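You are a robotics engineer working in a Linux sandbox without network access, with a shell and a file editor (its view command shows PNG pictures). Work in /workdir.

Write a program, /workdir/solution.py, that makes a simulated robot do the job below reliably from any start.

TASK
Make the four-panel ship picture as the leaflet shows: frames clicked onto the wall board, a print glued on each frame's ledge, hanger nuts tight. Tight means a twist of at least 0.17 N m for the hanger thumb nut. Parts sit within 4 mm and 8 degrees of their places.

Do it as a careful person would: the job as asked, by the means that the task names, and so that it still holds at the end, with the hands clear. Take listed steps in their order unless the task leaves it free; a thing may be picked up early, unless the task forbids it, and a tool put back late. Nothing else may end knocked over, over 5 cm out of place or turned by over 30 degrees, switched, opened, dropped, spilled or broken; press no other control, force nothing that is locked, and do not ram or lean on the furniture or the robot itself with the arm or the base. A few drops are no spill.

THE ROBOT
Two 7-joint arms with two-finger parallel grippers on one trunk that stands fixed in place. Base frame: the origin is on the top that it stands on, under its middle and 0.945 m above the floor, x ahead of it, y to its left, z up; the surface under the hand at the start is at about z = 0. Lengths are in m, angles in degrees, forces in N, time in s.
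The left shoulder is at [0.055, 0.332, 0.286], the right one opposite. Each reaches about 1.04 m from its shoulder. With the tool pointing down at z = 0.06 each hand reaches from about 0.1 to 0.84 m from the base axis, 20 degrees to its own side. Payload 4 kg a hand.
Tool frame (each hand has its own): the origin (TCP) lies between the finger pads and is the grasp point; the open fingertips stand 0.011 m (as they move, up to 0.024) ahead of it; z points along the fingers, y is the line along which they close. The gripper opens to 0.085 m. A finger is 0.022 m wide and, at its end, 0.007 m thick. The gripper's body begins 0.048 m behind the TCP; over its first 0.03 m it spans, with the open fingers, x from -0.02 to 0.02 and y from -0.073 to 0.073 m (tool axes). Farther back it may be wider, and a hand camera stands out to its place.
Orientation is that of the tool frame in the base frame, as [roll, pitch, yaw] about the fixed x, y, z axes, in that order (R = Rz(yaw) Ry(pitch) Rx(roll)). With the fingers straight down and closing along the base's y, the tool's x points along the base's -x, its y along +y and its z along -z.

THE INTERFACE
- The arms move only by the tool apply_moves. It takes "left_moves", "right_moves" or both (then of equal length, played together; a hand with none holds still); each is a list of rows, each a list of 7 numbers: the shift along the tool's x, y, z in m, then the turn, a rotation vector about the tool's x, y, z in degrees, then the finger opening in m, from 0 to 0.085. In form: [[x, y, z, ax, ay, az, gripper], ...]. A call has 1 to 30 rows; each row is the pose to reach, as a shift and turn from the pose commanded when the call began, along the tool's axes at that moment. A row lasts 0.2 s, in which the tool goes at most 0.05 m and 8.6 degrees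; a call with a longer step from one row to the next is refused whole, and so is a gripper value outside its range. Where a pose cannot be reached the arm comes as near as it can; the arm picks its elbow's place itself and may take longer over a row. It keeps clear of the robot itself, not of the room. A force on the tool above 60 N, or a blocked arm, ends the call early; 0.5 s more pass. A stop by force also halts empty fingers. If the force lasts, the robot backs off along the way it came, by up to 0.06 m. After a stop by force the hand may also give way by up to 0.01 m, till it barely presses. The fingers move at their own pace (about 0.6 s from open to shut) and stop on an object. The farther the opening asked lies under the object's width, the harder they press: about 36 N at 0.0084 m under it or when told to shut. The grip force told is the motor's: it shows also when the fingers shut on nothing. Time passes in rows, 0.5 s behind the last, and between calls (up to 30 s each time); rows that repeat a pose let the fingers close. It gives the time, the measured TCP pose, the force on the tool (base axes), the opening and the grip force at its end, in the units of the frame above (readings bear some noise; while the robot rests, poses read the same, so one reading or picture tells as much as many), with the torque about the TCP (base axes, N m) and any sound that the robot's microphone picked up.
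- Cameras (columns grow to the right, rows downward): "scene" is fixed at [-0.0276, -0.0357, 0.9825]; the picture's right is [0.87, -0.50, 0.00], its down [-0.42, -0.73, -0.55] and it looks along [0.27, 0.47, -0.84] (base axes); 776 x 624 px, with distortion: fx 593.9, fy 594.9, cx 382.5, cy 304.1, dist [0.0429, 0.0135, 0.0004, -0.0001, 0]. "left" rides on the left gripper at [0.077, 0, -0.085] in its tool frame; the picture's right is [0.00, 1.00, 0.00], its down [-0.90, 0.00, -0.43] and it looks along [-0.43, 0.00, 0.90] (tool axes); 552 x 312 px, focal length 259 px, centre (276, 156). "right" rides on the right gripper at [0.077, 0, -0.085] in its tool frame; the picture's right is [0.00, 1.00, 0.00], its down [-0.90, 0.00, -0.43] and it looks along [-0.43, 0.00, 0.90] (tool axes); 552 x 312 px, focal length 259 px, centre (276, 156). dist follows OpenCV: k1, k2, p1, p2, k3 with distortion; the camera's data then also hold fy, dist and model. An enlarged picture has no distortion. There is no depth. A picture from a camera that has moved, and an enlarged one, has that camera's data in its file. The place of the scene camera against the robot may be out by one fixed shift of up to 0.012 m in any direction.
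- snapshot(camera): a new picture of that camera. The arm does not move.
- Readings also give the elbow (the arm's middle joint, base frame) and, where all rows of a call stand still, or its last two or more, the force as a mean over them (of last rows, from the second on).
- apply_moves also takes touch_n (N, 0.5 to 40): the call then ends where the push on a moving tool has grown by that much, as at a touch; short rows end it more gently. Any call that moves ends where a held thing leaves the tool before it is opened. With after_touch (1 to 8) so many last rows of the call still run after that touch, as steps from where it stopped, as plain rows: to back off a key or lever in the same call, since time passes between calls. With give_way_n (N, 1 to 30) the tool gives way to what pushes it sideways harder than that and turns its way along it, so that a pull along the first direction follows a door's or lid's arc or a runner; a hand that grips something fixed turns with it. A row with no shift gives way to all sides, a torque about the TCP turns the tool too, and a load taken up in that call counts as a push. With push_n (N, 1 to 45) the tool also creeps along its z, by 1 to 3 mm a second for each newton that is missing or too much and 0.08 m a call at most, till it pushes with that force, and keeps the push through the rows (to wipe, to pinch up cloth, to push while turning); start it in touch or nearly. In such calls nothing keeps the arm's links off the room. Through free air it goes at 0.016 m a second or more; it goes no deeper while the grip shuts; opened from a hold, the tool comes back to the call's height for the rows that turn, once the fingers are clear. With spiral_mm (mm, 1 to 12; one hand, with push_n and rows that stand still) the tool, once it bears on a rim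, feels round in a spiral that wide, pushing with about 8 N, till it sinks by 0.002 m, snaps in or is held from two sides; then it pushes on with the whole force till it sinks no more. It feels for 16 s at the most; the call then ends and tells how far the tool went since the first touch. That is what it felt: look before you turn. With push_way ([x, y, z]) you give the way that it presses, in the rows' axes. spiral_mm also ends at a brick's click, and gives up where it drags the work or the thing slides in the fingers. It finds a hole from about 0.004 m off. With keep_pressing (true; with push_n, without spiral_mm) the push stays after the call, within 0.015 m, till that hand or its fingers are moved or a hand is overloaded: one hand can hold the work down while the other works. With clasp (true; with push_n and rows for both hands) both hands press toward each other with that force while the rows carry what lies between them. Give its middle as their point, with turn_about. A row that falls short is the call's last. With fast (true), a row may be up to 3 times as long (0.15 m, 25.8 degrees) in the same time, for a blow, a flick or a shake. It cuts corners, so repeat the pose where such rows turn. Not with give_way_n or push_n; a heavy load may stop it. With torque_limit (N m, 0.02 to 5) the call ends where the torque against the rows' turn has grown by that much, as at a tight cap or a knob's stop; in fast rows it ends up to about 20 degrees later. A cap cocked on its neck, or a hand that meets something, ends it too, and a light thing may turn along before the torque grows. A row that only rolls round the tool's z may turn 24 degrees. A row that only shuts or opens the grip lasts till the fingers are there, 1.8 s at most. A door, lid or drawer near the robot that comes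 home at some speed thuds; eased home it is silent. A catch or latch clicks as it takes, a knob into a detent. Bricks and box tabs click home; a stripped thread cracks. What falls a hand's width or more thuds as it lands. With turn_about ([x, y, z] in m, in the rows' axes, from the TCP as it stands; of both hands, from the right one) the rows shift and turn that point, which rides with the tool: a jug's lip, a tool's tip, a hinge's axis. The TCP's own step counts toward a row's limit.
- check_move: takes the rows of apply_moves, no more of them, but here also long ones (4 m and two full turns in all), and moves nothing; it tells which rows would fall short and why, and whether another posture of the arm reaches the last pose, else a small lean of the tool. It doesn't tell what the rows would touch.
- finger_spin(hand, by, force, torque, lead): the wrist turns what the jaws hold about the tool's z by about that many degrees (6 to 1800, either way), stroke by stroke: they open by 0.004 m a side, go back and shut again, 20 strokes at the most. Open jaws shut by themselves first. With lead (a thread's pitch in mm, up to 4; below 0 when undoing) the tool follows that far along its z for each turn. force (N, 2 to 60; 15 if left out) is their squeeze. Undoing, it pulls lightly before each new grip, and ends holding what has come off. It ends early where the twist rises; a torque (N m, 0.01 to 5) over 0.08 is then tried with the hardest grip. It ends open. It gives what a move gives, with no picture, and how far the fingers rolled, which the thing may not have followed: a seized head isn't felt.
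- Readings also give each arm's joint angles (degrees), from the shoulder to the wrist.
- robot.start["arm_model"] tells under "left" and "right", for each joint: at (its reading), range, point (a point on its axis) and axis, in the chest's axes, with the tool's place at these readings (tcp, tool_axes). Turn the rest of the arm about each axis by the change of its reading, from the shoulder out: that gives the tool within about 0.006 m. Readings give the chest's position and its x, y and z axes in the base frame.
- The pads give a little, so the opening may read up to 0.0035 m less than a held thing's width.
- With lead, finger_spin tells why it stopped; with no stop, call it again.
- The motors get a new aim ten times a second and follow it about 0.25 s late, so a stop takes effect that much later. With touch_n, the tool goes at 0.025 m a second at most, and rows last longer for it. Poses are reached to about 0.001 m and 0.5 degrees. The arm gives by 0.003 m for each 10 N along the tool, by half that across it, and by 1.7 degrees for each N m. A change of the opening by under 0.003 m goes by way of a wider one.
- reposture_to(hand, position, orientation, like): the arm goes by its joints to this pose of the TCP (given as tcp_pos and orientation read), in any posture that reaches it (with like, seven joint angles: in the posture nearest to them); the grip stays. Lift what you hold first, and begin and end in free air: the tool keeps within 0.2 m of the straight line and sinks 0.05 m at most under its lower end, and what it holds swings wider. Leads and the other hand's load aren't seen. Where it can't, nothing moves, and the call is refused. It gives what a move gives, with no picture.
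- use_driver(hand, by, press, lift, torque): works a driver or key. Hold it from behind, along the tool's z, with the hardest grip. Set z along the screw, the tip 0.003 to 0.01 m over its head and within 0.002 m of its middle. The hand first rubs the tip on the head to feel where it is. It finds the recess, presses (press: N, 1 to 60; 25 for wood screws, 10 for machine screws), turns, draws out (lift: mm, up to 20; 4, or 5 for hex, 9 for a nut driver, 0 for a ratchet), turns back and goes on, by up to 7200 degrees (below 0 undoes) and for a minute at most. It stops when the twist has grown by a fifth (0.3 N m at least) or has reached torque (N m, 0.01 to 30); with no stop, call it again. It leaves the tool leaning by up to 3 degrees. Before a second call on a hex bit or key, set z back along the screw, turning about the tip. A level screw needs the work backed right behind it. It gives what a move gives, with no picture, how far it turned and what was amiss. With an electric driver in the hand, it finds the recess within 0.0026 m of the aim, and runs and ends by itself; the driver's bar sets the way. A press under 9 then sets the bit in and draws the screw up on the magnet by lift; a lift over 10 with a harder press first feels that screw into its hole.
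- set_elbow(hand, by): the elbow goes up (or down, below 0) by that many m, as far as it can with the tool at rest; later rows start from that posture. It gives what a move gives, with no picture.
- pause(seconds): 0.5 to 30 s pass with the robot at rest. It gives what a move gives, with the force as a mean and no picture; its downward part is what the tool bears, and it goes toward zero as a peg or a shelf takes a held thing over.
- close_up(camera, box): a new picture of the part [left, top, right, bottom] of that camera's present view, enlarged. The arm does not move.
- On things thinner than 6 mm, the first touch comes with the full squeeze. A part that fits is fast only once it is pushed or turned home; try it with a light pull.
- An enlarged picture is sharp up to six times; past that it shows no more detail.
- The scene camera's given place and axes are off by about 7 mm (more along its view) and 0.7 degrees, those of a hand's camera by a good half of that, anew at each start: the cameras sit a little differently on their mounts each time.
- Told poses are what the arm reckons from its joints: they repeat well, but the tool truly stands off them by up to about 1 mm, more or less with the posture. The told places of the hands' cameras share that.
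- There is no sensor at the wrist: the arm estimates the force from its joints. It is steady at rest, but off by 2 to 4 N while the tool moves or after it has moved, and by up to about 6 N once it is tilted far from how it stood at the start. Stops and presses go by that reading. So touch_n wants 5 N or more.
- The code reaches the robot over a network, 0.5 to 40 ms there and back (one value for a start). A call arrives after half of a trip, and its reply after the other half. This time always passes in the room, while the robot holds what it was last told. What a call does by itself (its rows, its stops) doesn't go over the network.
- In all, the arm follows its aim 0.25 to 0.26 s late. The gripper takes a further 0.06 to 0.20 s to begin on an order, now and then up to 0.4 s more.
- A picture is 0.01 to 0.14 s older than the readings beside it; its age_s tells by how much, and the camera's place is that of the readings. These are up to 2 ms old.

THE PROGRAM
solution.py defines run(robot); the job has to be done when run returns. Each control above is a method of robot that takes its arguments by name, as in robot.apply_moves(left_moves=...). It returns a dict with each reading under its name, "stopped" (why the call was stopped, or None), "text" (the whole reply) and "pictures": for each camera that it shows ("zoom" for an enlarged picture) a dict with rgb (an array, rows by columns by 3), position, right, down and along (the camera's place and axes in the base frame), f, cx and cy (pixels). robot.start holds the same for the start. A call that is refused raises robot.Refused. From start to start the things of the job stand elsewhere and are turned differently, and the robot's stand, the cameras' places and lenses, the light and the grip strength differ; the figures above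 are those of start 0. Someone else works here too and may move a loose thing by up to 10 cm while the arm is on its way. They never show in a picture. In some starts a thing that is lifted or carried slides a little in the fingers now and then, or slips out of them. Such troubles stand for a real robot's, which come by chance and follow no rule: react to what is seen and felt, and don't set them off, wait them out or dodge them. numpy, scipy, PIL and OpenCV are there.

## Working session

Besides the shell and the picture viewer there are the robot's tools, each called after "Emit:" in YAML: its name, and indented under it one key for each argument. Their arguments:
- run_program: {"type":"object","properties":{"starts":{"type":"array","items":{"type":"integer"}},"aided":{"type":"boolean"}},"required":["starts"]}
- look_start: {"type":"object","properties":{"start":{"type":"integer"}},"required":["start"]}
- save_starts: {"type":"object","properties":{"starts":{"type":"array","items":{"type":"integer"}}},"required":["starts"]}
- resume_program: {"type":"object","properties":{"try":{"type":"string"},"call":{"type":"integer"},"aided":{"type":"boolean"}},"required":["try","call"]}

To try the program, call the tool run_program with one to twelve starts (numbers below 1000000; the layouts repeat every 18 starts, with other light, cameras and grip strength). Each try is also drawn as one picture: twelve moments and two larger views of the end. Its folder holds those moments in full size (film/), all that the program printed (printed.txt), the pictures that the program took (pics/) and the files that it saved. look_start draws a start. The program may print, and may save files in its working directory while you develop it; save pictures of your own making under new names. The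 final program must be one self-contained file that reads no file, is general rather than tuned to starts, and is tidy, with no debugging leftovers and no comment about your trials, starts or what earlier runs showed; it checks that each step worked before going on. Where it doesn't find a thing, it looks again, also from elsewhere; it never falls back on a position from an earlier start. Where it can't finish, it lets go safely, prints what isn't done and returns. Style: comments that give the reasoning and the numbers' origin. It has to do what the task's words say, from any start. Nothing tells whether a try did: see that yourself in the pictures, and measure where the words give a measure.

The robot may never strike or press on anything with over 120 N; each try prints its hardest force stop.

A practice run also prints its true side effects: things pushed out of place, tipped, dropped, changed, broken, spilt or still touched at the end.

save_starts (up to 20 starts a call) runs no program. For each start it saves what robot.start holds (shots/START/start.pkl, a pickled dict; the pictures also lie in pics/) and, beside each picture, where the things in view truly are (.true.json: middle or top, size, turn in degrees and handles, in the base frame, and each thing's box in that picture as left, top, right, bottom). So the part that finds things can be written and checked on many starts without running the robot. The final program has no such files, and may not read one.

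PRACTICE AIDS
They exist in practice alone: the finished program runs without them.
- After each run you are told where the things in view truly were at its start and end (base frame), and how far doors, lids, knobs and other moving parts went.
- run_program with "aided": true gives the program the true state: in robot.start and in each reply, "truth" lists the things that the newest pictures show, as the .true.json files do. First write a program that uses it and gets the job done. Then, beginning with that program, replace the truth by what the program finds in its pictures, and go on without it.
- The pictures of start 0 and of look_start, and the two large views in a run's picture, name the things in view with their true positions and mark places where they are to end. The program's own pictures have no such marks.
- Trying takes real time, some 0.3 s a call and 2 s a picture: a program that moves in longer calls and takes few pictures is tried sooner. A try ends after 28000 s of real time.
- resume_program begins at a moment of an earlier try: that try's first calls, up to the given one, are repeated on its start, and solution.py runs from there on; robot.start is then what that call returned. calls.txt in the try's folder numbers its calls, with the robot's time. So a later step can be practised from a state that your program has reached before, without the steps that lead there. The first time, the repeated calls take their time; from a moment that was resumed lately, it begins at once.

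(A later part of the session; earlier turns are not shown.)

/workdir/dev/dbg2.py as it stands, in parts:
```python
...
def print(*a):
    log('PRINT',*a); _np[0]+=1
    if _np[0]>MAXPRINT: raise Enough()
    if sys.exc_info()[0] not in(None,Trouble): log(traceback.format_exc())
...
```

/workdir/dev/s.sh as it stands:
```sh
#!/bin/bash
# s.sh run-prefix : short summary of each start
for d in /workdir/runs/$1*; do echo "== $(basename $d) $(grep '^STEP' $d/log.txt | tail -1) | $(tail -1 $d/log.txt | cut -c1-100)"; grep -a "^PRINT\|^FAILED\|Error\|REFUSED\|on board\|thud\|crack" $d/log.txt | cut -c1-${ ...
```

Emit:
run_program:
  starts: [0,54,55,72,57,158,161,163,175,176,178,182]
  aided: true

```text
start 0: the program ran to its end; ended at 979 s after 536 calls; force stops 0; side effects: none; picture: runs/040_start0/film.png
truly, at the start (base frame, m): wall board middle [0.318, 0.5, 0.015], turned -90.0 degrees; rock print middle [0.482, 0.13, 0.021], turned -92.0 degrees; bow print middle [0.318, 0.135, 0.021], turned -92.0 degrees; stern print middle [0.479, 0.04, 0.021], turned -92.0 degrees; wave print middle [0.315, 0.045, 0.021], turned -92.0 degrees; brass wall hanger middle [0.133, 0.565, 0.002], turned 54.0 degrees; brass wall hanger middle [0.171, 0.74, 0.002], turned -70.0 degrees; small box frame middle [0.228, 0.851, 0.011], turned -123.0 degrees; small box frame middle [0.379, 0.996, 0.011], turned -2.0 degrees; small box frame middle [0.495, 0.797, 0.011], turned -86.0 degrees; small box frame middle [0.505, 0.951, 0.011], turned 4.0 degrees; hanger thumb nut middle [0.134, 0.235, 0.007], turned -34.0 degrees; hanger thumb nut middle [0.186, 0.298, 0.007], turned 174.0 degrees; print rest middle [0.398, 0.087, 0.009], turned -92.0 degrees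; small glue bottle middle [0.381, 0.228, 0.063], turned -95.0 degrees; fourth turn button middle [0.336, -0.137, 0.026], turned to 0.0 degrees (shut 0.0, open 110.0)
truly, at the end (base frame, m): wall board middle [0.321, 0.5, 0.015], turned -89.0 degrees; rock print middle [0.304, 0.634, 0.036], turned -90.0 degrees; bow print middle [0.298, 0.544, 0.036], turned -90.0 degrees; stern print middle [0.302, 0.456, 0.034], turned -89.0 degrees; wave print middle [0.303, 0.367, 0.034], turned -90.0 degrees; brass wall hanger middle [0.133, 0.565, 0.002], turned 54.0 degrees; brass wall hanger middle [0.171, 0.74, 0.002], turned -70.0 degrees; small box frame middle [0.301, 0.633, 0.025], turned -89.0 degrees; small box frame middle [0.304, 0.366, 0.025], turned 91.0 degrees; small box frame middle [0.302, 0.544, 0.025], turned -89.0 degrees; small box frame middle [0.303, 0.455, 0.025], turned 91.0 degrees; hanger thumb nut middle [0.134, 0.235, 0.007], turned -34.0 degrees; hanger thumb nut middle [0.186, 0.298, 0.007], turned 174.0 degrees; hanger rest middle [0.32, 0.732, 0.005], turned 0.0 degrees
truly, parts that move: fourth turn button turns from 0 (shut) to 110 (open) degrees: 0 at the start, 0 to 0 on the way, 0 at the end; second turn button turns from 0 (shut) to 110 (open) degrees: 0 at the start, 0 to 0 on the way, 0 at the end; sixth turn button turns from 0 (shut) to 110 (open) degrees: 0 at the start, 0 to 0 on the way, 0 at the end; fifth turn button turns from 0 (shut) to 110 (open) degrees: 0 at the start, 0 to 0 on the way, 0 at the end

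start 54: the program ran to its end; ended at 909 s after 480 calls; force stops 0; side effects: none; picture: runs/040_start54/film.png
truly, at the start (base frame, m): wall board middle [0.318, 0.5, 0.015], turned -90.0 degrees; rock print middle [0.482, 0.13, 0.021], turned -92.0 degrees; bow print middle [0.318, 0.135, 0.021], turned -92.0 degrees; stern print middle [0.479, 0.04, 0.021], turned -92.0 degrees; wave print middle [0.315, 0.045, 0.021], turned -92.0 degrees; brass wall hanger middle [0.132, 0.565, 0.002], turned 54.0 degrees; brass wall hanger middle [0.17, 0.741, 0.002], turned -70.0 degrees; small box frame middle [0.228, 0.851, 0.011], turned -123.0 degrees; small box frame middle [0.378, 0.996, 0.011], turned -2.0 degrees; small box frame middle [0.495, 0.797, 0.011], turned -86.0 degrees; small box frame middle [0.504, 0.951, 0.011], turned 4.0 degrees; hanger thumb nut middle [0.134, 0.235, 0.007], turned -34.0 degrees; hanger thumb nut middle [0.186, 0.298, 0.007], turned 174.0 degrees; print rest middle [0.398, 0.087, 0.009], turned -92.0 degrees; small glue bottle middle [0.381, 0.228, 0.063], turned -95.0 degrees; fourth turn button middle [0.336, -0.137, 0.026], turned to 0.0 degrees (shut 0.0, open 110.0)
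truly, at the end (base frame, m): wall board middle [0.317, 0.501, 0.015], turned -90.0 degrees; rock print middle [0.305, 0.635, 0.036], turned -90.0 degrees; bow print middle [0.299, 0.546, 0.034], turned -89.0 degrees; stern print middle [0.301, 0.457, 0.034], turned -89.0 degrees; wave print middle [0.299, 0.369, 0.034], turned -90.0 degrees; brass wall hanger middle [0.132, 0.565, 0.002], turned 54.0 degrees; brass wall hanger middle [0.17, 0.741, 0.002], turned -70.0 degrees; small box frame middle [0.298, 0.635, 0.025], turned -89.0 degrees; small box frame middle [0.3, 0.368, 0.025], turned 90.0 degrees; small box frame middle [0.299, 0.546, 0.025], turned -90.0 degrees; small box frame middle [0.299, 0.457, 0.025], turned 91.0 degrees; hanger thumb nut middle [0.134, 0.235, 0.007], turned -34.0 degrees; hanger thumb nut middle [0.186, 0.298, 0.007], turned 174.0 degrees; hanger rest middle [0.32, 0.732, 0.005], turned 0.0 degrees
truly, parts that move: fourth turn button turns from 0 (shut) to 110 (open) degrees: 0 at the start, 0 to 0 on the way, 0 at the end; fifth turn button turns from 0 (shut) to 110 (open) degrees: 0 at the start, 0 to 0 on the way, 0 at the end; third turn button turns from 0 (shut) to 110 (open) degrees: 0 at the start, 0 to 0 on the way, 0 at the end; sixth turn button turns from 0 (shut) to 110 (open) degrees: 0 at the start, 0 to 0 on the way, 0 at the end; second turn button turns from 0 (shut) to 110 (open) degrees: 0 at the start, 0 to 0 on the way, 0 at the end; first turn button turns from 0 (shut) to 110 (open) degrees: 0 at the start, 0 to 0 on the way, 0 at the end

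start 55: the program ran to its end; ended at 1191 s after 582 calls; force stops 0; side effects: none; picture: runs/040_start55/film.png
truly, at the start (base frame, m): wall board middle [0.309, 0.459, 0.015], turned -89.0 degrees; rock print middle [0.395, 0.125, 0.021], turned -93.0 degrees; bow print middle [0.231, 0.133, 0.021], turned -93.0 degrees; stern print middle [0.39, 0.035, 0.021], turned -93.0 degrees; wave print middle [0.226, 0.044, 0.021], turned -93.0 degrees; brass wall hanger middle [0.069, 0.732, 0.002], turned 105.0 degrees; brass wall hanger middle [0.347, 0.691, 0.012], turned 125.0 degrees; small box frame middle [0.28, 0.767, 0.011], turned -88.0 degrees; small box frame middle [0.182, 0.932, 0.011], turned -27.0 degrees; small box frame middle [0.494, 0.778, 0.011], turned -88.0 degrees; small box frame middle [0.497, 0.914, 0.011], turned -100.0 degrees; hanger thumb nut middle [0.239, 0.216, 0.007], turned -174.0 degrees; hanger thumb nut middle [0.136, 0.243, 0.007], turned -21.0 degrees; print rest middle [0.31, 0.084, 0.009], turned -93.0 degrees; small glue bottle middle [0.375, 0.217, 0.063], turned -88.0 degrees; hanger rest middle [0.32, 0.682, 0.005], turned 0.0 degrees
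truly, at the end (base frame, m): wall board middle [0.309, 0.46, 0.015], turned -89.0 degrees; rock print middle [0.29, 0.593, 0.034], turned -89.0 degrees; bow print middle [0.289, 0.504, 0.034], turned -89.0 degrees; stern print middle [0.292, 0.415, 0.034], turned -89.0 degrees; wave print middle [0.292, 0.326, 0.034], turned -89.0 degrees; brass wall hanger middle [0.069, 0.732, 0.002], turned 105.0 degrees; brass wall hanger middle [0.347, 0.691, 0.012], turned 125.0 degrees; small box frame middle [0.289, 0.593, 0.025], turned -89.0 degrees; small box frame middle [0.292, 0.415, 0.025], turned 91.0 degrees; small box frame middle [0.29, 0.504, 0.025], turned 91.0 degrees; small box frame middle [0.293, 0.326, 0.025], turned 91.0 degrees; hanger thumb nut middle [0.239, 0.216, 0.007], turned -174.0 degrees; hanger thumb nut middle [0.136, 0.243, 0.007], turned -21.0 degrees; hanger rest middle [0.32, 0.682, 0.005], turned 0.0 degrees
truly, parts that move: sixth turn button turns from 0 (shut) to 110 (open) degrees: 0 at the start, 0 to 0 on the way, 0 at the end; third turn button turns from 0 (shut) to 110 (open) degrees: 0 at the start, 0 to 0 on the way, 0 at the end; fourth turn button turns from 0 (shut) to 110 (open) degrees: 0 at the start, 0 to 0 on the way, 0 at the end; fifth turn button turns from 0 (shut) to 110 (open) degrees: 0 at the start, 0 to 0 on the way, 0 at the end

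start 72: the program ran to its end; ended at 311 s after 117 calls; force stops 0; side effects: none; picture: runs/040_start72/film.png
truly, at the start (base frame, m): wall board middle [0.318, 0.5, 0.015], turned -90.0 degrees; rock print middle [0.482, 0.13, 0.021], turned -92.0 degrees; bow print middle [0.318, 0.135, 0.021], turned -92.0 degrees; stern print middle [0.479, 0.04, 0.021], turned -92.0 degrees; wave print middle [0.315, 0.045, 0.021], turned -92.0 degrees; brass wall hanger middle [0.133, 0.565, 0.002], turned 54.0 degrees; brass wall hanger middle [0.171, 0.74, 0.002], turned -70.0 degrees; small box frame middle [0.228, 0.851, 0.011], turned -123.0 degrees; small box frame middle [0.379, 0.996, 0.011], turned -2.0 degrees; small box frame middle [0.495, 0.797, 0.011], turned -86.0 degrees; small box frame middle [0.505, 0.951, 0.011], turned 4.0 degrees; hanger thumb nut middle [0.186, 0.298, 0.007], turned 174.0 degrees; ship picture leaflet middle [0.533, 0.455, 0.133], turned -90.0 degrees; print rest middle [0.398, 0.087, 0.009], turned -92.0 degrees; small glue bottle middle [0.381, 0.228, 0.063], turned -95.0 degrees; fourth turn button middle [0.336, -0.137, 0.026], turned to 0.0 degrees (shut 0.0, open 110.0)
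truly, at the end (base frame, m): wall board middle [0.318, 0.5, 0.015], turned -90.0 degrees; rock print middle [0.482, 0.13, 0.021], turned -92.0 degrees; bow print middle [0.318, 0.135, 0.021], turned -92.0 degrees; stern print middle [0.479, 0.04, 0.021], turned -92.0 degrees; wave print middle [0.315, 0.045, 0.021], turned -92.0 degrees; brass wall hanger middle [0.412, 0.62, 0.016], turned -91.0 degrees; small box frame middle [0.228, 0.851, 0.011], turned -123.0 degrees; small box frame middle [0.379, 0.996, 0.011], turned -2.0 degrees; small box frame middle [0.495, 0.797, 0.011], turned -86.0 degrees; small box frame middle [0.505, 0.951, 0.011], turned 4.0 degrees; hanger thumb nut middle [0.163, 0.576, 0.012], turned -60.0 degrees; hanger rest middle [0.32, 0.732, 0.005], turned 0.0 degrees; ship picture leaflet middle [0.533, 0.455, 0.133], turned -90.0 degrees; small glue bottle middle [0.381, 0.228, 0.063], turned -95.0 degrees
truly, parts that move: fourth turn button turns from 0 (shut) to 110 (open) degrees: 0 at the start, 0 to 0 on the way, 0 at the end; second turn button turns from 0 (shut) to 110 (open) degrees: 0 at the start, 0 to 0 on the way, 0 at the end; first turn button turns from 0 (shut) to 110 (open) degrees: 0 at the start, 0 to 0 on the way, 0 at the end; sixth turn button turns from 0 (shut) to 110 (open) degrees: 0 at the start, 0 to 0 on the way, 0 at the end; third turn button turns from 0 (shut) to 110 (open) degrees: 0 at the start, 0 to 0 on the way, 0 at the end; fifth turn button turns from 0 (shut) to 110 (open) degrees: 0 at the start, 0 to 0 on the way, 0 at the end

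start 57: the program ran to its end; ended at 361 s after 134 calls; force stops 0; side effects: none; picture: runs/040_start57/film.png
truly, at the start (base frame, m): wall board middle [0.318, 0.5, 0.015], turned -90.0 degrees; rock print middle [0.457, 0.175, 0.021], turned -90.0 degrees; bow print middle [0.293, 0.175, 0.021], turned -90.0 degrees; stern print middle [0.457, 0.085, 0.021], turned -90.0 degrees; wave print middle [0.293, 0.085, 0.021], turned -90.0 degrees; brass wall hanger middle [0.165, 0.423, 0.002], turned 51.0 degrees; brass wall hanger middle [0.104, 0.593, 0.002], turned 149.0 degrees; small box frame middle [0.264, 0.807, 0.011], turned -87.0 degrees; small box frame middle [0.306, 0.961, 0.011], turned 26.0 degrees; small box frame middle [0.507, 0.838, 0.011], turned -86.0 degrees; small box frame middle [0.488, 1.007, 0.011], turned 15.0 degrees; hanger thumb nut middle [0.34, -0.017, 0.007], turned 88.0 degrees; hanger thumb nut middle [0.427, 0.263, 0.007], turned 22.0 degrees; print rest middle [0.375, 0.13, 0.009], turned -90.0 degrees; fourth turn button middle [0.336, -0.137, 0.026], turned to 0.0 degrees (shut 0.0, open 110.0); fifth turn button middle [0.415, -0.137, 0.026], turned to 0.0 degrees (shut 0.0, open 110.0)
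truly, at the end (base frame, m): wall board middle [0.318, 0.5, 0.015], turned -90.0 degrees; rock print middle [0.457, 0.175, 0.021], turned -90.0 degrees; bow print middle [0.293, 0.175, 0.021], turned -90.0 degrees; stern print middle [0.457, 0.085, 0.021], turned -90.0 degrees; wave print middle [0.293, 0.085, 0.021], turned -90.0 degrees; brass wall hanger middle [0.413, 0.38, 0.016], turned -90.0 degrees; brass wall hanger middle [0.412, 0.62, 0.016], turned -91.0 degrees; small box frame middle [0.264, 0.807, 0.011], turned -87.0 degrees; small box frame middle [0.306, 0.961, 0.011], turned 26.0 degrees; small box frame middle [0.507, 0.838, 0.011], turned -86.0 degrees; small box frame middle [0.488, 1.007, 0.011], turned 15.0 degrees; hanger thumb nut middle [0.34, -0.017, 0.007], turned 88.0 degrees; hanger thumb nut middle [0.163, 0.572, 0.012], turned -60.0 degrees; hanger rest middle [0.32, 0.732, 0.005], turned 0.0 degrees; small glue bottle middle [0.323, 0.263, 0.063], turned -128.0 degrees; ship picture leaflet middle [0.539, 0.515, 0.133], turned -89.0 degrees
truly, parts that move: fourth turn button turns from 0 (shut) to 110 (open) degrees: 0 at the start, 0 to 0 on the way, 0 at the end; fifth turn button turns from 0 (shut) to 110 (open) degrees: 0 at the start, 0 to 0 on the way, 0 at the end; second turn button turns from 0 (shut) to 110 (open) degrees: 0 at the start, 0 to 0 on the way, 0 at the end; first turn button turns from 0 (shut) to 110 (open) degrees: 0 at the start, 0 to 0 on the way, 0 at the end; sixth turn button turns from 0 (shut) to 110 (open) degrees: 0 at the start, 0 to 0 on the way, 0 at the end

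start 158: the program ran to its end; ended at 1573 s after 827 calls; force stops 0; side effects: none; picture: runs/040_start158/film.png
truly, at the start (base frame, m): wall board middle [0.324, 0.198, 0.015], turned -91.0 degrees; rock print middle [0.416, -0.173, 0.021], turned -86.0 degrees; bow print middle [0.252, -0.184, 0.021], turned -86.0 degrees; stern print middle [0.422, -0.262, 0.021], turned -86.0 degrees; wave print middle [0.258, -0.274, 0.021], turned -86.0 degrees; brass wall hanger middle [0.151, 0.414, 0.002], turned -6.0 degrees; brass wall hanger middle [0.318, 0.441, 0.012], turned -91.0 degrees; small box frame middle [0.28, 0.517, 0.011], turned -88.0 degrees; small box frame middle [0.224, 0.682, 0.011], turned -52.0 degrees; small box frame middle [0.472, 0.537, 0.011], turned -90.0 degrees; small box frame middle [0.414, 0.703, 0.011], turned -21.0 degrees; hanger thumb nut middle [0.203, -0.034, 0.007], turned 120.0 degrees; hanger thumb nut middle [0.093, 0.1, 0.007], turned -35.0 degrees; small glue bottle middle [0.418, -0.06, 0.063], turned -85.0 degrees; ship picture leaflet middle [0.541, 0.207, 0.133], turned -90.0 degrees; hanger rest middle [0.275, 0.442, 0.005], turned -1.0 degrees
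truly, at the end (base frame, m): wall board middle [0.324, 0.197, 0.015], turned -91.0 degrees; rock print middle [0.308, 0.331, 0.034], turned -91.0 degrees; bow print middle [0.306, 0.242, 0.034], turned -92.0 degrees; stern print middle [0.306, 0.152, 0.034], turned -91.0 degrees; wave print middle [0.305, 0.064, 0.034], turned -91.0 degrees; brass wall hanger middle [0.417, 0.076, 0.016], turned -91.0 degrees; brass wall hanger middle [0.42, 0.316, 0.016], turned -90.0 degrees; small box frame middle [0.308, 0.331, 0.025], turned -91.0 degrees; small box frame middle [0.306, 0.153, 0.025], turned -91.0 degrees; small box frame middle [0.307, 0.242, 0.025], turned -91.0 degrees; small box frame middle [0.304, 0.064, 0.025], turned -91.0 degrees; hanger thumb nut middle [0.413, 0.076, 0.025], turned -157.0 degrees; hanger thumb nut middle [0.416, 0.316, 0.025], turned 55.0 degrees; first turn button middle [0.335, -0.623, 0.026], turned to 0.0 degrees (shut 0.0, open 110.0); sixth turn button middle [0.375, -0.561, 0.026], turned to 0.0 degrees (shut 0.0, open 110.0); hanger rest middle [0.275, 0.442, 0.005], turned -1.0 degrees
truly, parts that move: fourth turn button turns from 0 (shut) to 110 (open) degrees: 0 at the start, 0 to 0 on the way, 0 at the end; fifth turn button turns from 0 (shut) to 110 (open) degrees: 0 at the start, 0 to 0 on the way, 0 at the end; third turn button turns from 0 (shut) to 110 (open) degrees: 0 at the start, 0 to 0 on the way, 0 at the end; first turn button turns from 0 (shut) to 110 (open) degrees: 0 at the start, 0 to 0 on the way, 0 at the end; sixth turn button turns from 0 (shut) to 110 (open) degrees: 0 at the start, 0 to 0 on the way, 0 at the end

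start 161: the program ran to its end; ended at 1522 s after 761 calls; force stops 0; side effects: none; picture: runs/040_start161/film.png
truly, at the start (base frame, m): wall board middle [0.318, 0.5, 0.015], turned -90.0 degrees; rock print middle [0.482, 0.117, 0.021], turned -107.0 degrees; bow print middle [0.325, 0.164, 0.021], turned -107.0 degrees; stern print middle [0.456, 0.031, 0.021], turned -107.0 degrees; wave print middle [0.299, 0.078, 0.021], turned -107.0 degrees; brass wall hanger middle [0.188, 0.738, 0.002], turned -72.0 degrees; brass wall hanger middle [0.145, 0.636, 0.002], turned -163.0 degrees; small box frame middle [0.262, 0.818, 0.011], turned -90.0 degrees; small box frame middle [0.282, 0.978, 0.011], turned 139.0 degrees; small box frame middle [0.431, 0.818, 0.011], turned -92.0 degrees; small box frame middle [0.499, 0.995, 0.011], turned 134.0 degrees; hanger thumb nut middle [0.133, 0.51, 0.007], turned 102.0 degrees; hanger thumb nut middle [0.18, 0.537, 0.007], turned 136.0 degrees; print rest middle [0.391, 0.098, 0.009], turned -107.0 degrees; fifth turn button middle [0.415, -0.137, 0.026], turned to 0.0 degrees (shut 0.0, open 110.0); fourth turn button middle [0.336, -0.137, 0.026], turned to 0.0 degrees (shut 0.0, open 110.0)
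truly, at the end (base frame, m): wall board middle [0.319, 0.501, 0.015], turned -90.0 degrees; rock print middle [0.301, 0.635, 0.034], turned -90.0 degrees; bow print middle [0.302, 0.547, 0.034], turned -90.0 degrees; stern print middle [0.301, 0.457, 0.034], turned -90.0 degrees; wave print middle [0.301, 0.368, 0.034], turned -90.0 degrees; brass wall hanger middle [0.413, 0.621, 0.016], turned -90.0 degrees; brass wall hanger middle [0.413, 0.382, 0.016], turned -90.0 degrees; small box frame middle [0.301, 0.635, 0.025], turned -90.0 degrees; small box frame middle [0.301, 0.457, 0.025], turned -90.0 degrees; small box frame middle [0.301, 0.546, 0.025], turned -90.0 degrees; small box frame middle [0.301, 0.368, 0.025], turned -90.0 degrees; hanger thumb nut middle [0.409, 0.381, 0.025], turned -6.0 degrees; hanger thumb nut middle [0.409, 0.621, 0.025], turned 33.0 degrees; hanger rest middle [0.32, 0.732, 0.005], turned 0.0 degrees
truly, parts that move: fifth turn button turns from 0 (shut) to 110 (open) degrees: 0 at the start, 0 to 0 on the way, 0 at the end; fourth turn button turns from 0 (shut) to 110 (open) degrees: 0 at the start, 0 to 0 on the way, 0 at the end; second turn button turns from 0 (shut) to 110 (open) degrees: 0 at the start, 0 to 0 on the way, 0 at the end; first turn button turns from 0 (shut) to 110 (open) degrees: 0 at the start, 0 to 0 on the way, 0 at the end; sixth turn button turns from 0 (shut) to 110 (open) degrees: 0 at the start, 0 to 0 on the way, 0 at the end; third turn button turns from 0 (shut) to 110 (open) degrees: 0 at the start, 0 to 0 on the way, 0 at the end

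start 163: the program ran to its end; ended at 1520 s after 768 calls; force stops 0; side effects: none; picture: runs/040_start163/film.png
truly, at the start (base frame, m): wall board middle [0.309, 0.459, 0.015], turned -89.0 degrees; rock print middle [0.395, 0.125, 0.021], turned -93.0 degrees; bow print middle [0.231, 0.134, 0.021], turned -93.0 degrees; stern print middle [0.39, 0.035, 0.021], turned -93.0 degrees; wave print middle [0.226, 0.044, 0.021], turned -93.0 degrees; brass wall hanger middle [0.068, 0.732, 0.002], turned 105.0 degrees; brass wall hanger middle [0.347, 0.691, 0.012], turned 125.0 degrees; small box frame middle [0.28, 0.767, 0.011], turned -88.0 degrees; small box frame middle [0.182, 0.932, 0.011], turned -27.0 degrees; small box frame middle [0.494, 0.778, 0.011], turned -88.0 degrees; small box frame middle [0.497, 0.914, 0.011], turned -100.0 degrees; hanger thumb nut middle [0.239, 0.216, 0.007], turned -174.0 degrees; hanger thumb nut middle [0.136, 0.243, 0.007], turned -21.0 degrees; ship picture leaflet middle [0.534, 0.44, 0.133], turned -92.0 degrees; hanger rest middle [0.32, 0.682, 0.005], turned 0.0 degrees; print rest middle [0.31, 0.084, 0.009], turned -93.0 degrees
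truly, at the end (base frame, m): wall board middle [0.309, 0.459, 0.015], turned -89.0 degrees; rock print middle [0.29, 0.592, 0.034], turned -89.0 degrees; bow print middle [0.29, 0.504, 0.034], turned -89.0 degrees; stern print middle [0.292, 0.414, 0.034], turned -89.0 degrees; wave print middle [0.293, 0.325, 0.034], turned -89.0 degrees; brass wall hanger middle [0.405, 0.34, 0.016], turned -90.0 degrees; brass wall hanger middle [0.402, 0.58, 0.016], turned -89.0 degrees; small box frame middle [0.289, 0.592, 0.025], turned -89.0 degrees; small box frame middle [0.291, 0.414, 0.025], turned 91.0 degrees; small box frame middle [0.29, 0.503, 0.025], turned 91.0 degrees; small box frame middle [0.292, 0.325, 0.025], turned 91.0 degrees; hanger thumb nut middle [0.397, 0.58, 0.025], turned 30.0 degrees; hanger thumb nut middle [0.4, 0.34, 0.025], turned 150.0 degrees; hanger rest middle [0.32, 0.682, 0.005], turned 0.0 degrees; first turn button middle [0.336, -0.373, 0.026], turned to 0.0 degrees (shut 0.0, open 110.0)
truly, parts that move: second turn button turns from 0 (shut) to 110 (open) degrees: 0 at the start, 0 to 0 on the way, 0 at the end; first turn button turns from 0 (shut) to 110 (open) degrees: 0 at the start, 0 to 0 on the way, 0 at the end; sixth turn button turns from 0 (shut) to 110 (open) degrees: 0 at the start, 0 to 0 on the way, 0 at the end; fourth turn button turns from 0 (shut) to 110 (open) degrees: 0 at the start, 0 to 0 on the way, 0 at the end; fifth turn button turns from 0 (shut) to 110 (open) degrees: 0 at the start, 0 to 0 on the way, 0 at the end; third turn button turns from 0 (shut) to 110 (open) degrees: 0 at the start, 0 to 0 on the way, 0 at the end

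start 175: the program ran to its end; ended at 1042 s after 548 calls; force stops 0; side effects: none; picture: runs/040_start175/film.png
truly, at the start (base frame, m): wall board middle [0.321, 0.496, 0.015], turned -90.0 degrees; rock print middle [0.477, 0.115, 0.021], turned -101.0 degrees; bow print middle [0.316, 0.147, 0.021], turned -101.0 degrees; stern print middle [0.459, 0.027, 0.021], turned -101.0 degrees; wave print middle [0.299, 0.059, 0.021], turned -101.0 degrees; brass wall hanger middle [0.14, 0.516, 0.002], turned -140.0 degrees; brass wall hanger middle [0.069, 0.68, 0.002], turned -79.0 degrees; small box frame middle [0.212, 0.834, 0.011], turned -107.0 degrees; small box frame middle [0.232, 0.991, 0.011], turned 135.0 degrees; small box frame middle [0.509, 0.818, 0.011], turned -54.0 degrees; small box frame middle [0.421, 1.004, 0.011], turned -97.0 degrees; hanger thumb nut middle [0.145, 0.456, 0.007], turned -80.0 degrees; hanger thumb nut middle [0.422, 0.243, 0.007], turned 77.0 degrees; ship picture leaflet middle [0.539, 0.5, 0.133], turned -90.0 degrees; print rest middle [0.388, 0.087, 0.009], turned -101.0 degrees; small glue bottle middle [0.36, 0.259, 0.063], turned -55.0 degrees
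truly, at the end (base frame, m): wall board middle [0.32, 0.496, 0.015], turned -90.0 degrees; rock print middle [0.302, 0.629, 0.034], turned -90.0 degrees; bow print middle [0.302, 0.541, 0.035], turned -90.0 degrees; wave print middle [0.299, 0.059, 0.021], turned -101.0 degrees; brass wall hanger middle [0.14, 0.516, 0.002], turned -140.0 degrees; brass wall hanger middle [0.069, 0.68, 0.002], turned -79.0 degrees; small box frame middle [0.302, 0.629, 0.025], turned -90.0 degrees; small box frame middle [0.302, 0.451, 0.025], turned -90.0 degrees; small box frame middle [0.302, 0.54, 0.025], turned -90.0 degrees; small box frame middle [0.302, 0.362, 0.025], turned -89.0 degrees; hanger thumb nut middle [0.145, 0.456, 0.007], turned -80.0 degrees; hanger thumb nut middle [0.422, 0.243, 0.007], turned 77.0 degrees; hanger rest middle [0.32, 0.732, 0.005], turned 0.0 degrees
truly, parts that move: second turn button turns from 0 (shut) to 110 (open) degrees: 0 at the start, 0 to 0 on the way, 0 at the end; fourth turn button turns from 0 (shut) to 110 (open) degrees: 0 at the start, 0 to 0 on the way, 0 at the end; first turn button turns from 0 (shut) to 110 (open) degrees: 0 at the start, 0 to 0 on the way, 0 at the end; sixth turn button turns from 0 (shut) to 110 (open) degrees: 0 at the start, 0 to 0 on the way, 0 at the end; fifth turn button turns from 0 (shut) to 110 (open) degrees: 0 at the start, 0 to 0 on the way, 0 at the end; third turn button turns from 0 (shut) to 110 (open) degrees: 0 at the start, 0 to 0 on the way, 0 at the end

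start 176: the program ran to its end; ended at 1158 s after 584 calls; force stops 0; side effects: none; picture: runs/040_start176/film.png
truly, at the start (base frame, m): wall board middle [0.324, 0.198, 0.015], turned -91.0 degrees; rock print middle [0.416, -0.173, 0.021], turned -86.0 degrees; bow print middle [0.252, -0.184, 0.021], turned -86.0 degrees; stern print middle [0.422, -0.262, 0.021], turned -86.0 degrees; wave print middle [0.258, -0.274, 0.021], turned -86.0 degrees; brass wall hanger middle [0.151, 0.414, 0.002], turned -6.0 degrees; brass wall hanger middle [0.318, 0.441, 0.012], turned -91.0 degrees; small box frame middle [0.28, 0.517, 0.011], turned -88.0 degrees; small box frame middle [0.224, 0.682, 0.011], turned -52.0 degrees; small box frame middle [0.472, 0.537, 0.011], turned -90.0 degrees; small box frame middle [0.414, 0.703, 0.011], turned -21.0 degrees; hanger thumb nut middle [0.203, -0.034, 0.007], turned 120.0 degrees; hanger thumb nut middle [0.093, 0.1, 0.007], turned -35.0 degrees; small glue bottle middle [0.418, -0.06, 0.063], turned -85.0 degrees; ship picture leaflet middle [0.541, 0.207, 0.133], turned -90.0 degrees; print rest middle [0.337, -0.223, 0.009], turned -86.0 degrees
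truly, at the end (base frame, m): wall board middle [0.324, 0.197, 0.015], turned -91.0 degrees; rock print middle [0.307, 0.331, 0.034], turned -90.0 degrees; bow print middle [0.306, 0.242, 0.034], turned -90.0 degrees; stern print middle [0.306, 0.153, 0.034], turned -90.0 degrees; wave print middle [0.305, 0.064, 0.034], turned -91.0 degrees; brass wall hanger middle [0.151, 0.414, 0.002], turned -6.0 degrees; brass wall hanger middle [0.42, 0.334, 0.016], turned 79.0 degrees; small box frame middle [0.308, 0.331, 0.025], turned -91.0 degrees; small box frame middle [0.305, 0.153, 0.025], turned -91.0 degrees; small box frame middle [0.307, 0.242, 0.025], turned -90.0 degrees; small box frame middle [0.304, 0.064, 0.025], turned -91.0 degrees; hanger rest middle [0.275, 0.442, 0.005], turned -1.0 degrees; short walnut moulding middle [0.365, -0.563, 0.011], turned 0.0 degrees; long walnut moulding middle [0.365, -0.625, 0.011], turned 0.0 degrees; long walnut moulding middle [0.365, -0.439, 0.011], turned 0.0 degrees
truly, parts that move: fourth turn button turns from 0 (shut) to 110 (open) degrees: 0 at the start, 0 to 0 on the way, 0 at the end; fifth turn button turns from 0 (shut) to 110 (open) degrees: 0 at the start, 0 to 0 on the way, 0 at the end; third turn button turns from 0 (shut) to 110 (open) degrees: 0 at the start, 0 to 0 on the way, 0 at the end; first turn button turns from 0 (shut) to 110 (open) degrees: 0 at the start, 0 to 0 on the way, 0 at the end; sixth turn button turns from 0 (shut) to 110 (open) degrees: 0 at the start, 0 to 0 on the way, 0 at the end

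start 178: the program ran to its end; ended at 1561 s after 794 calls; force stops 0; side effects: none; picture: runs/040_start178/film.png
truly, at the start (base frame, m): wall board middle [0.318, 0.5, 0.015], turned -90.0 degrees; rock print middle [0.401, 0.141, 0.021], turned -78.0 degrees; bow print middle [0.24, 0.107, 0.021], turned -78.0 degrees; stern print middle [0.419, 0.052, 0.021], turned -78.0 degrees; wave print middle [0.258, 0.019, 0.021], turned -78.0 degrees; brass wall hanger middle [0.083, 0.526, 0.002], turned -88.0 degrees; brass wall hanger middle [0.258, 0.971, 0.002], turned -63.0 degrees; small box frame middle [0.25, 0.801, 0.011], turned -90.0 degrees; small box frame middle [0.121, 0.953, 0.011], turned 35.0 degrees; small box frame middle [0.503, 0.769, 0.011], turned -90.0 degrees; small box frame middle [0.48, 0.965, 0.011], turned -77.0 degrees; hanger thumb nut middle [0.165, 0.507, 0.007], turned 147.0 degrees; hanger thumb nut middle [0.156, 0.274, 0.007], turned -165.0 degrees; print rest middle [0.329, 0.08, 0.009], turned -78.0 degrees; fifth turn button middle [0.415, -0.137, 0.026], turned to 0.0 degrees (shut 0.0, open 110.0); fourth turn button middle [0.336, -0.137, 0.026], turned to 0.0 degrees (shut 0.0, open 110.0)
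truly, at the end (base frame, m): wall board middle [0.318, 0.501, 0.015], turned -90.0 degrees; rock print middle [0.301, 0.635, 0.034], turned -89.0 degrees; bow print middle [0.301, 0.545, 0.034], turned -90.0 degrees; stern print middle [0.301, 0.457, 0.034], turned -90.0 degrees; wave print middle [0.299, 0.368, 0.034], turned -90.0 degrees; brass wall hanger middle [0.412, 0.622, 0.016], turned -90.0 degrees; brass wall hanger middle [0.413, 0.382, 0.016], turned -89.0 degrees; small box frame middle [0.3, 0.635, 0.025], turned -90.0 degrees; small box frame middle [0.3, 0.457, 0.025], turned 90.0 degrees; small box frame middle [0.3, 0.546, 0.025], turned -90.0 degrees; small box frame middle [0.3, 0.368, 0.025], turned 90.0 degrees; hanger thumb nut middle [0.408, 0.621, 0.025], turned -157.0 degrees; hanger thumb nut middle [0.408, 0.381, 0.025], turned 105.0 degrees; hanger rest middle [0.32, 0.732, 0.005], turned 0.0 degrees
truly, parts that move: fifth turn button turns from 0 (shut) to 110 (open) degrees: 0 at the start, 0 to 0 on the way, 0 at the end; fourth turn button turns from 0 (shut) to 110 (open) degrees: 0 at the start, 0 to 0 on the way, 0 at the end; second turn button turns from 0 (shut) to 110 (open) degrees: 0 at the start, 0 to 0 on the way, 0 at the end; first turn button turns from 0 (shut) to 110 (open) degrees: 0 at the start, 0 to 0 on the way, 0 at the end; sixth turn button turns from 0 (shut) to 110 (open) degrees: 0 at the start, 0 to 0 on the way, 0 at the end

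start 182: the program ran to its end; ended at 868 s after 466 calls; force stops 0; side effects: none; picture: runs/040_start182/film.png
truly, at the start (base frame, m): wall board middle [0.32, 0.504, 0.015], turned -90.0 degrees; rock print middle [0.418, 0.19, 0.021], turned -90.0 degrees; bow print middle [0.254, 0.189, 0.021], turned -90.0 degrees; stern print middle [0.419, 0.1, 0.021], turned -90.0 degrees; wave print middle [0.255, 0.099, 0.021], turned -90.0 degrees; brass wall hanger middle [0.149, 0.482, 0.002], turned -67.0 degrees; brass wall hanger middle [0.096, 0.55, 0.002], turned 156.0 degrees; small box frame middle [0.279, 0.84, 0.011], turned -86.0 degrees; small box frame middle [0.354, 1.006, 0.011], turned 179.0 degrees; small box frame middle [0.509, 0.813, 0.011], turned -116.0 degrees; small box frame middle [0.499, 0.992, 0.011], turned 136.0 degrees; hanger thumb nut middle [0.153, 0.398, 0.007], turned 135.0 degrees; print rest middle [0.336, 0.144, 0.009], turned -90.0 degrees; fourth turn button middle [0.336, -0.137, 0.026], turned to 0.0 degrees (shut 0.0, open 110.0); fifth turn button middle [0.415, -0.137, 0.026], turned to 0.0 degrees (shut 0.0, open 110.0); small glue bottle middle [0.375, 0.277, 0.063], turned -73.0 degrees
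truly, at the end (base frame, m): wall board middle [0.321, 0.505, 0.015], turned -90.0 degrees; rock print middle [0.295, 0.638, 0.036], turned -90.0 degrees; bow print middle [0.254, 0.189, 0.021], turned -90.0 degrees; stern print middle [0.419, 0.1, 0.021], turned -90.0 degrees; wave print middle [0.255, 0.099, 0.021], turned -90.0 degrees; brass wall hanger middle [0.149, 0.482, 0.002], turned -67.0 degrees; brass wall hanger middle [0.096, 0.55, 0.002], turned 156.0 degrees; small box frame middle [0.302, 0.639, 0.025], turned -90.0 degrees; small box frame middle [0.303, 0.461, 0.025], turned -90.0 degrees; small box frame middle [0.302, 0.55, 0.025], turned -90.0 degrees; small box frame middle [0.304, 0.372, 0.025], turned -90.0 degrees; hanger thumb nut middle [0.153, 0.398, 0.007], turned 135.0 degrees; hanger thumb nut middle [0.141, 0.035, 0.007], turned -109.0 degrees; hanger rest middle [0.32, 0.732, 0.005], turned 0.0 degrees
truly, parts that move: fourth turn button turns from 0 (shut) to 110 (open) degrees: 0 at the start, 0 to 0 on the way, 0 at the end; fifth turn button turns from 0 (shut) to 110 (open) degrees: 0 at the start, 0 to 0 on the way, 0 at the end; second turn button turns from 0 (shut) to 110 (open) degrees: 0 at the start, 0 to 0 on the way, 0 at the end; sixth turn button turns from 0 (shut) to 110 (open) degrees: 0 at the start, 0 to 0 on the way, 0 at the end; third turn button turns from 0 (shut) to 110 (open) degrees: 0 at the start, 0 to 0 on the way, 0 at the end
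```

```bash
cd /workdir; for s in 72 57 158 161 163 175 176 178 182; do dev/s.sh 040_start$s 170 | grep -v "on board"; done
```

```text
== 040_start72 STEP 17 put on nut 1 call 97 t 0 | 
IndexError: list index out of range
== 040_start57 STEP 17 put on nut 1 call 113 t 0 | 
IndexError: list index out of range
== 040_start158 STEP 21 leave the glue in its place call 821 t 1563 | END 22 22
PRINT click on frame 2: the frame is not where it was
PRINT put on hanger 1: the hanger is not between the fingers
== 040_start161 STEP 21 leave the glue in its place call 756 t 1510 | END 22 22
   REFUSED reposture_to it found no way there; nothing moved
PRINT press the bow print: the left arm was stopped: stopped in row 3 (left hand): the held thing left the tool; the commanded pose is now the measured one
== 040_start163 STEP 21 leave the glue in its place call 761 t 1508 | END 22 22
   REFUSED reposture_to it found no way there; nothing moved
== 040_start175 STEP 10 press the bow print call 384 t 0 | END 10 22
PRINT click on frame 4: the frame does not show in the fingers
   REFUSED reposture_to it found no way there; nothing moved
PRINT press the bow print: the bow print lay 2.4 mm high
PRINT press the bow print: the bow print lay 2.7 mm high
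PRINT press the bow print: the bow print lay 2.7 mm high
PRINT press the bow print: the bow print lay 2.9 mm high
PRINT press the bow print: the bow print lay 2.8 mm high
PRINT press the bow print: the bow print lay 2.9 mm high
PRINT press the bow print: the bow print lay 2.6 mm high
PRINT press the bow print: the bow print lay 2.7 mm high
FAILED
== 040_start176 STEP 15 put on hanger 1 call 405 t 775 | END 15 22
PRINT put on hanger 1: the hanger does not show in the fingers
PRINT put on hanger 1: the fingers met something by the hanger
PRINT put on hanger 1: the fingers met something by the hanger
PRINT put on hanger 1: the fingers met something by the hanger
PRINT put on hanger 1: the fingers met something by the hanger
PRINT put on hanger 1: the fingers met something by the hanger
PRINT put on hanger 1: the fingers met something by the hanger
PRINT put on hanger 1: the fingers met something by the hanger
FAILED
== 040_start178 STEP 21 leave the glue in its place call 789 t 1548 | END 22 22
   REFUSED reposture_to it found no way there; nothing moved
PRINT put on hanger 1: the hanger is not where it was
== 040_start182 STEP 8 press the rock print call 303 t 0 | END 8 22
   REFUSED reposture_to it found no way there; nothing moved
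PRINT lay the rock print: the rock print does not sit in its place
PRINT press the rock print: the rock print lay 4.2 mm high
PRINT press the rock print: the rock print lay 4.1 mm high
PRINT press the rock print: the rock print lay 4.6 mm high
PRINT press the rock print: the rock print lay 4.4 mm high
PRINT press the rock print: the rock print lay 4.3 mm high
PRINT press the rock print: the rock print lay 4.3 mm high
PRINT press the rock print: the rock print lay 4.3 mm high
PRINT press the rock print: the rock print lay 4.2 mm high
FAILED
```

```bash
cd /workdir; for s in 0 54 55; do echo == $s; grep -h "EXPERIMENT\|misfit\|feel high\|on board\|PRINT" runs/040_start$s/log.txt | python3 -c "
import sys,re
n=-1;names=['rock','bow','stern','wave']
for l in sys.stdin:
    if 'offset' in l: n+=1
    if 'on board' in l:
        B=eval(l.split('board:')[1]); p=[b for b in B if b[0]==names[n]]
        if p: p=p[0]; f=min([b for b in B if b[0]=='box'],key=lambda b:abs(b[1]-p[1])); print('   ',p[0],p[1]-f[1],p[2]-f[2],p[3:],end='')
    else: print(l.strip()[:90],end='\n' if 0 else ' | ') if 'offset' not in l else print('\n'+l.strip(),end=' | ')
"; echo; done
```

```text
== 0

~EXPERIMENT offset [0.    0.005] |     rock 0 4 (36, 0, 2)~EXPERIMENT B | ~misfit print n=106 share=0.79/0.68 d=[0.3, -1.5, 0.6] r=[1.7, -0.3, -0.1] | vs truth [1.0 | ~misfit frame n=255 share=0.90/0.64 d=[-0.3, 0.2, 0.0] r=[0.0, 0.0, -0.1] | vs truth [-0.3 | ~misfit [ 0.3946 -6.0053] 0.07350500016433283 |     rock 0 3 (45, 0, 3)~EXPERIMENT failed the left arm was stopped: stopped in row 7 (left hand): the held thing  |     rock -1 3 (36, 0, 2)~feel high 1.2 | ~feel high 3.8 | 
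~EXPERIMENT offset [ 0.    -0.005] |     bow 0 -5 (36, -1, 2)~EXPERIMENT B | ~misfit print n=106 share=0.99/0.87 d=[-0.0, 0.4, 0.3] r=[-2.0, -1.0, 0.0] | vs truth [0.5 | ~misfit frame n=260 share=0.69/0.50 d=[-0.4, 1.6, 0.0] r=[0.0, 0.0, 0.1] | vs truth [1.0,  | ~misfit [-0.3172  5.7223] 0.4551279910074086 |     bow 0 -4 (43, 0, 6)    bow 0 -4 (36, -1, 2)~feel high 3.0 | ~feel high 0.8 | 
~EXPERIMENT offset [0.    0.006] |     stern 0 6 (36, -1, 2)~EXPERIMENT B | ~misfit print n=106 share=0.85/0.71 d=[-0.0, -0.1, -2.3] r=[-0.9, -0.5, -0.1] | vs truth [ | ~misfit frame n=252 share=0.91/0.67 d=[-0.1, -0.2, 0.0] r=[0.0, 0.0, 0.5] | vs truth [-0.8 | ~misfit [ 0.2486 -6.8685] 0.4876362326106411 |     stern -1 6 (49, -1, 2)    stern -1 0 (34, 0, 0)~feel high -0.8 | ~feel high -0.8 | 
~EXPERIMENT offset [ 0.    -0.004] | PRINT lay the wave print: the wave print does not sit in its place |     wave -1 -4 (36, -1, 2)~EXPERIMENT B | ~misfit print n=106 share=0.77/0.64 d=[-0.0, 1.2, 1.7] r=[0.7, 1.2, 0.5] | vs truth [1.4,  | ~misfit frame n=205 share=0.94/0.64 d=[-0.4, -0.6, 0.0] r=[0.0, 0.0, 0.4] | vs truth [-0.7 | ~misfit [0.4226 2.3032] 0.028769399331416607 |     wave -1 -4 (48, 0, 2)    wave 0 -1 (34, -1, 0)~feel high -0.7 | ~feel high -0.8 |     wave -1 -1 (34, -1, 0)
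== 54

~EXPERIMENT offset [0.    0.005] |     rock 0 7 (36, 0, 2)~EXPERIMENT A | ~misfit print n=106 share=0.96/0.85 d=[0.1, -0.7, -1.3] r=[1.2, 0.6, 0.0] | vs truth [0.5, | ~misfit frame n=261 share=0.93/0.76 d=[0.8, -0.3, 0.0] r=[0.0, 0.0, 0.3] | vs truth [0.1,  | ~misfit [ 0.4634 -7.7834] 0.39276624963104706 |     rock 0 7 (36, 0, 2)~feel high 1.4 | ~feel high 4.4 | 
~EXPERIMENT offset [ 0.    -0.005] |     bow -1 -5 (38, 0, 3)~EXPERIMENT b | ~misfit print n=105 share=0.96/0.83 d=[0.1, 0.3, 0.3] r=[-1.0, -1.4, 0.2] | vs truth [1.2, | ~misfit frame n=229 share=0.93/0.66 d=[-0.6, 0.3, 0.0] r=[0.0, 0.0, 0.0] | vs truth [0.6,  | ~misfit [0.818  4.6374] 0.3997158551451583 |     bow -1 -5 (41, 0, 4)    bow 0 0 (34, 1, 0)~feel high -0.4 | ~feel high -0.4 | 
~EXPERIMENT offset [0.    0.006] |     stern 0 7 (36, 0, 2)~EXPERIMENT C | ~misfit print n=106 share=0.98/0.87 d=[-0.1, -0.0, -1.1] r=[0.1, 0.3, -0.1] | vs truth [0. | ~misfit frame n=250 share=0.97/0.83 d=[1.1, 0.0, 0.0] r=[0.0, 0.0, 0.2] | vs truth [0.3, - | ~misfit [ 0.4655 -7.3197] 0.512510203411708 | ~feel high 4.8 |     stern 0 2 (34, 1, 0)~feel high -0.2 | ~feel high -0.4 | 
~EXPERIMENT offset [ 0.    -0.004] |     wave 0 -4 (36, 0, 2)~EXPERIMENT A | ~misfit print n=106 share=0.97/0.84 d=[0.1, -0.4, 1.2] r=[-1.1, 0.9, 0.0] | vs truth [0.0, | ~misfit frame n=265 share=0.95/0.72 d=[-1.2, -0.0, 0.0] r=[0.0, 0.0, -0.0] | vs truth [-0. | ~misfit [0.1721 3.9896] 0.17349090773929865 |     wave 0 -1 (34, 0, 0)~feel high 0.6 | ~feel high 0.9 |     wave -1 -1 (34, 0, 0)
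== 55
PRINT glue the ledges: the nozzle missed the ledge | PRINT glue the ledges: the right hand did not get the bottle | PRINT glue the ledges: the nozzle missed the ledge | 
~EXPERIMENT offset [0.    0.005] |     rock 0 5 (36, -1, 2)~EXPERIMENT C | ~misfit print n=106 share=0.94/0.78 d=[-0.1, -0.3, -1.7] r=[0.3, 0.1, -0.0] | vs truth [0. | ~misfit frame n=261 share=0.94/0.77 d=[-0.8, 0.3, 0.0] r=[0.0, 0.0, 0.1] | vs truth [0.3,  | ~misfit [ 0.5403 -4.9837] 0.7491863014639563 | ~feel high 4.6 |     rock 0 1 (34, 0, 0)~feel high -0.4 | ~feel high -0.3 | 
~EXPERIMENT offset [ 0.    -0.005] |     bow 0 -4 (36, 0, 2)~EXPERIMENT A | ~misfit print n=106 share=0.99/0.92 d=[0.2, -0.1, -0.3] r=[-2.5, -1.3, 0.0] | vs truth [0. | ~misfit frame n=257 share=0.95/0.68 d=[-0.1, 0.3, 0.0] r=[0.0, 0.0, 0.6] | vs truth [0.7,  | ~misfit [0.171  4.0574] 0.23380370535388673 |     bow 0 -1 (34, 0, 0)~feel high -0.5 | ~feel high -0.5 | 
~EXPERIMENT offset [0.    0.006] |     stern -1 6 (36, 0, 2)~EXPERIMENT b | ~misfit print n=105 share=0.99/0.85 d=[-0.1, -0.3, -1.6] r=[0.3, 0.9, -0.2] | vs truth [0. | ~misfit frame n=221 share=0.94/0.74 d=[0.6, 0.2, 0.0] r=[0.0, 0.0, 0.4] | vs truth [0.2, 0 | ~misfit [ 1.1313 -6.8581] 0.10457074215588175 |     stern -1 6 (39, 0, 2)    stern 0 0 (34, 0, 0)~feel high -0.6 | ~feel high -0.7 | 
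~EXPERIMENT offset [ 0.    -0.004] |     wave 1 -3 (36, 0, 2)~EXPERIMENT C | ~misfit print n=106 share=0.99/0.84 d=[-0.0, -0.5, 2.1] r=[-0.1, -1.0, 0.1] | vs truth [-0 | ~misfit frame n=268 share=0.94/0.70 d=[-0.2, 0.2, 0.0] r=[0.0, 0.0, 0.1] | vs truth [0.8,  | ~misfit [-0.3251  4.0874] 0.2312062159126886 | ~feel high 3.8 |     wave 0 -1 (34, 0, 0)~feel high -0.8 | ~feel high -0.6 |     wave 0 -1 (34, 0, 0)
```

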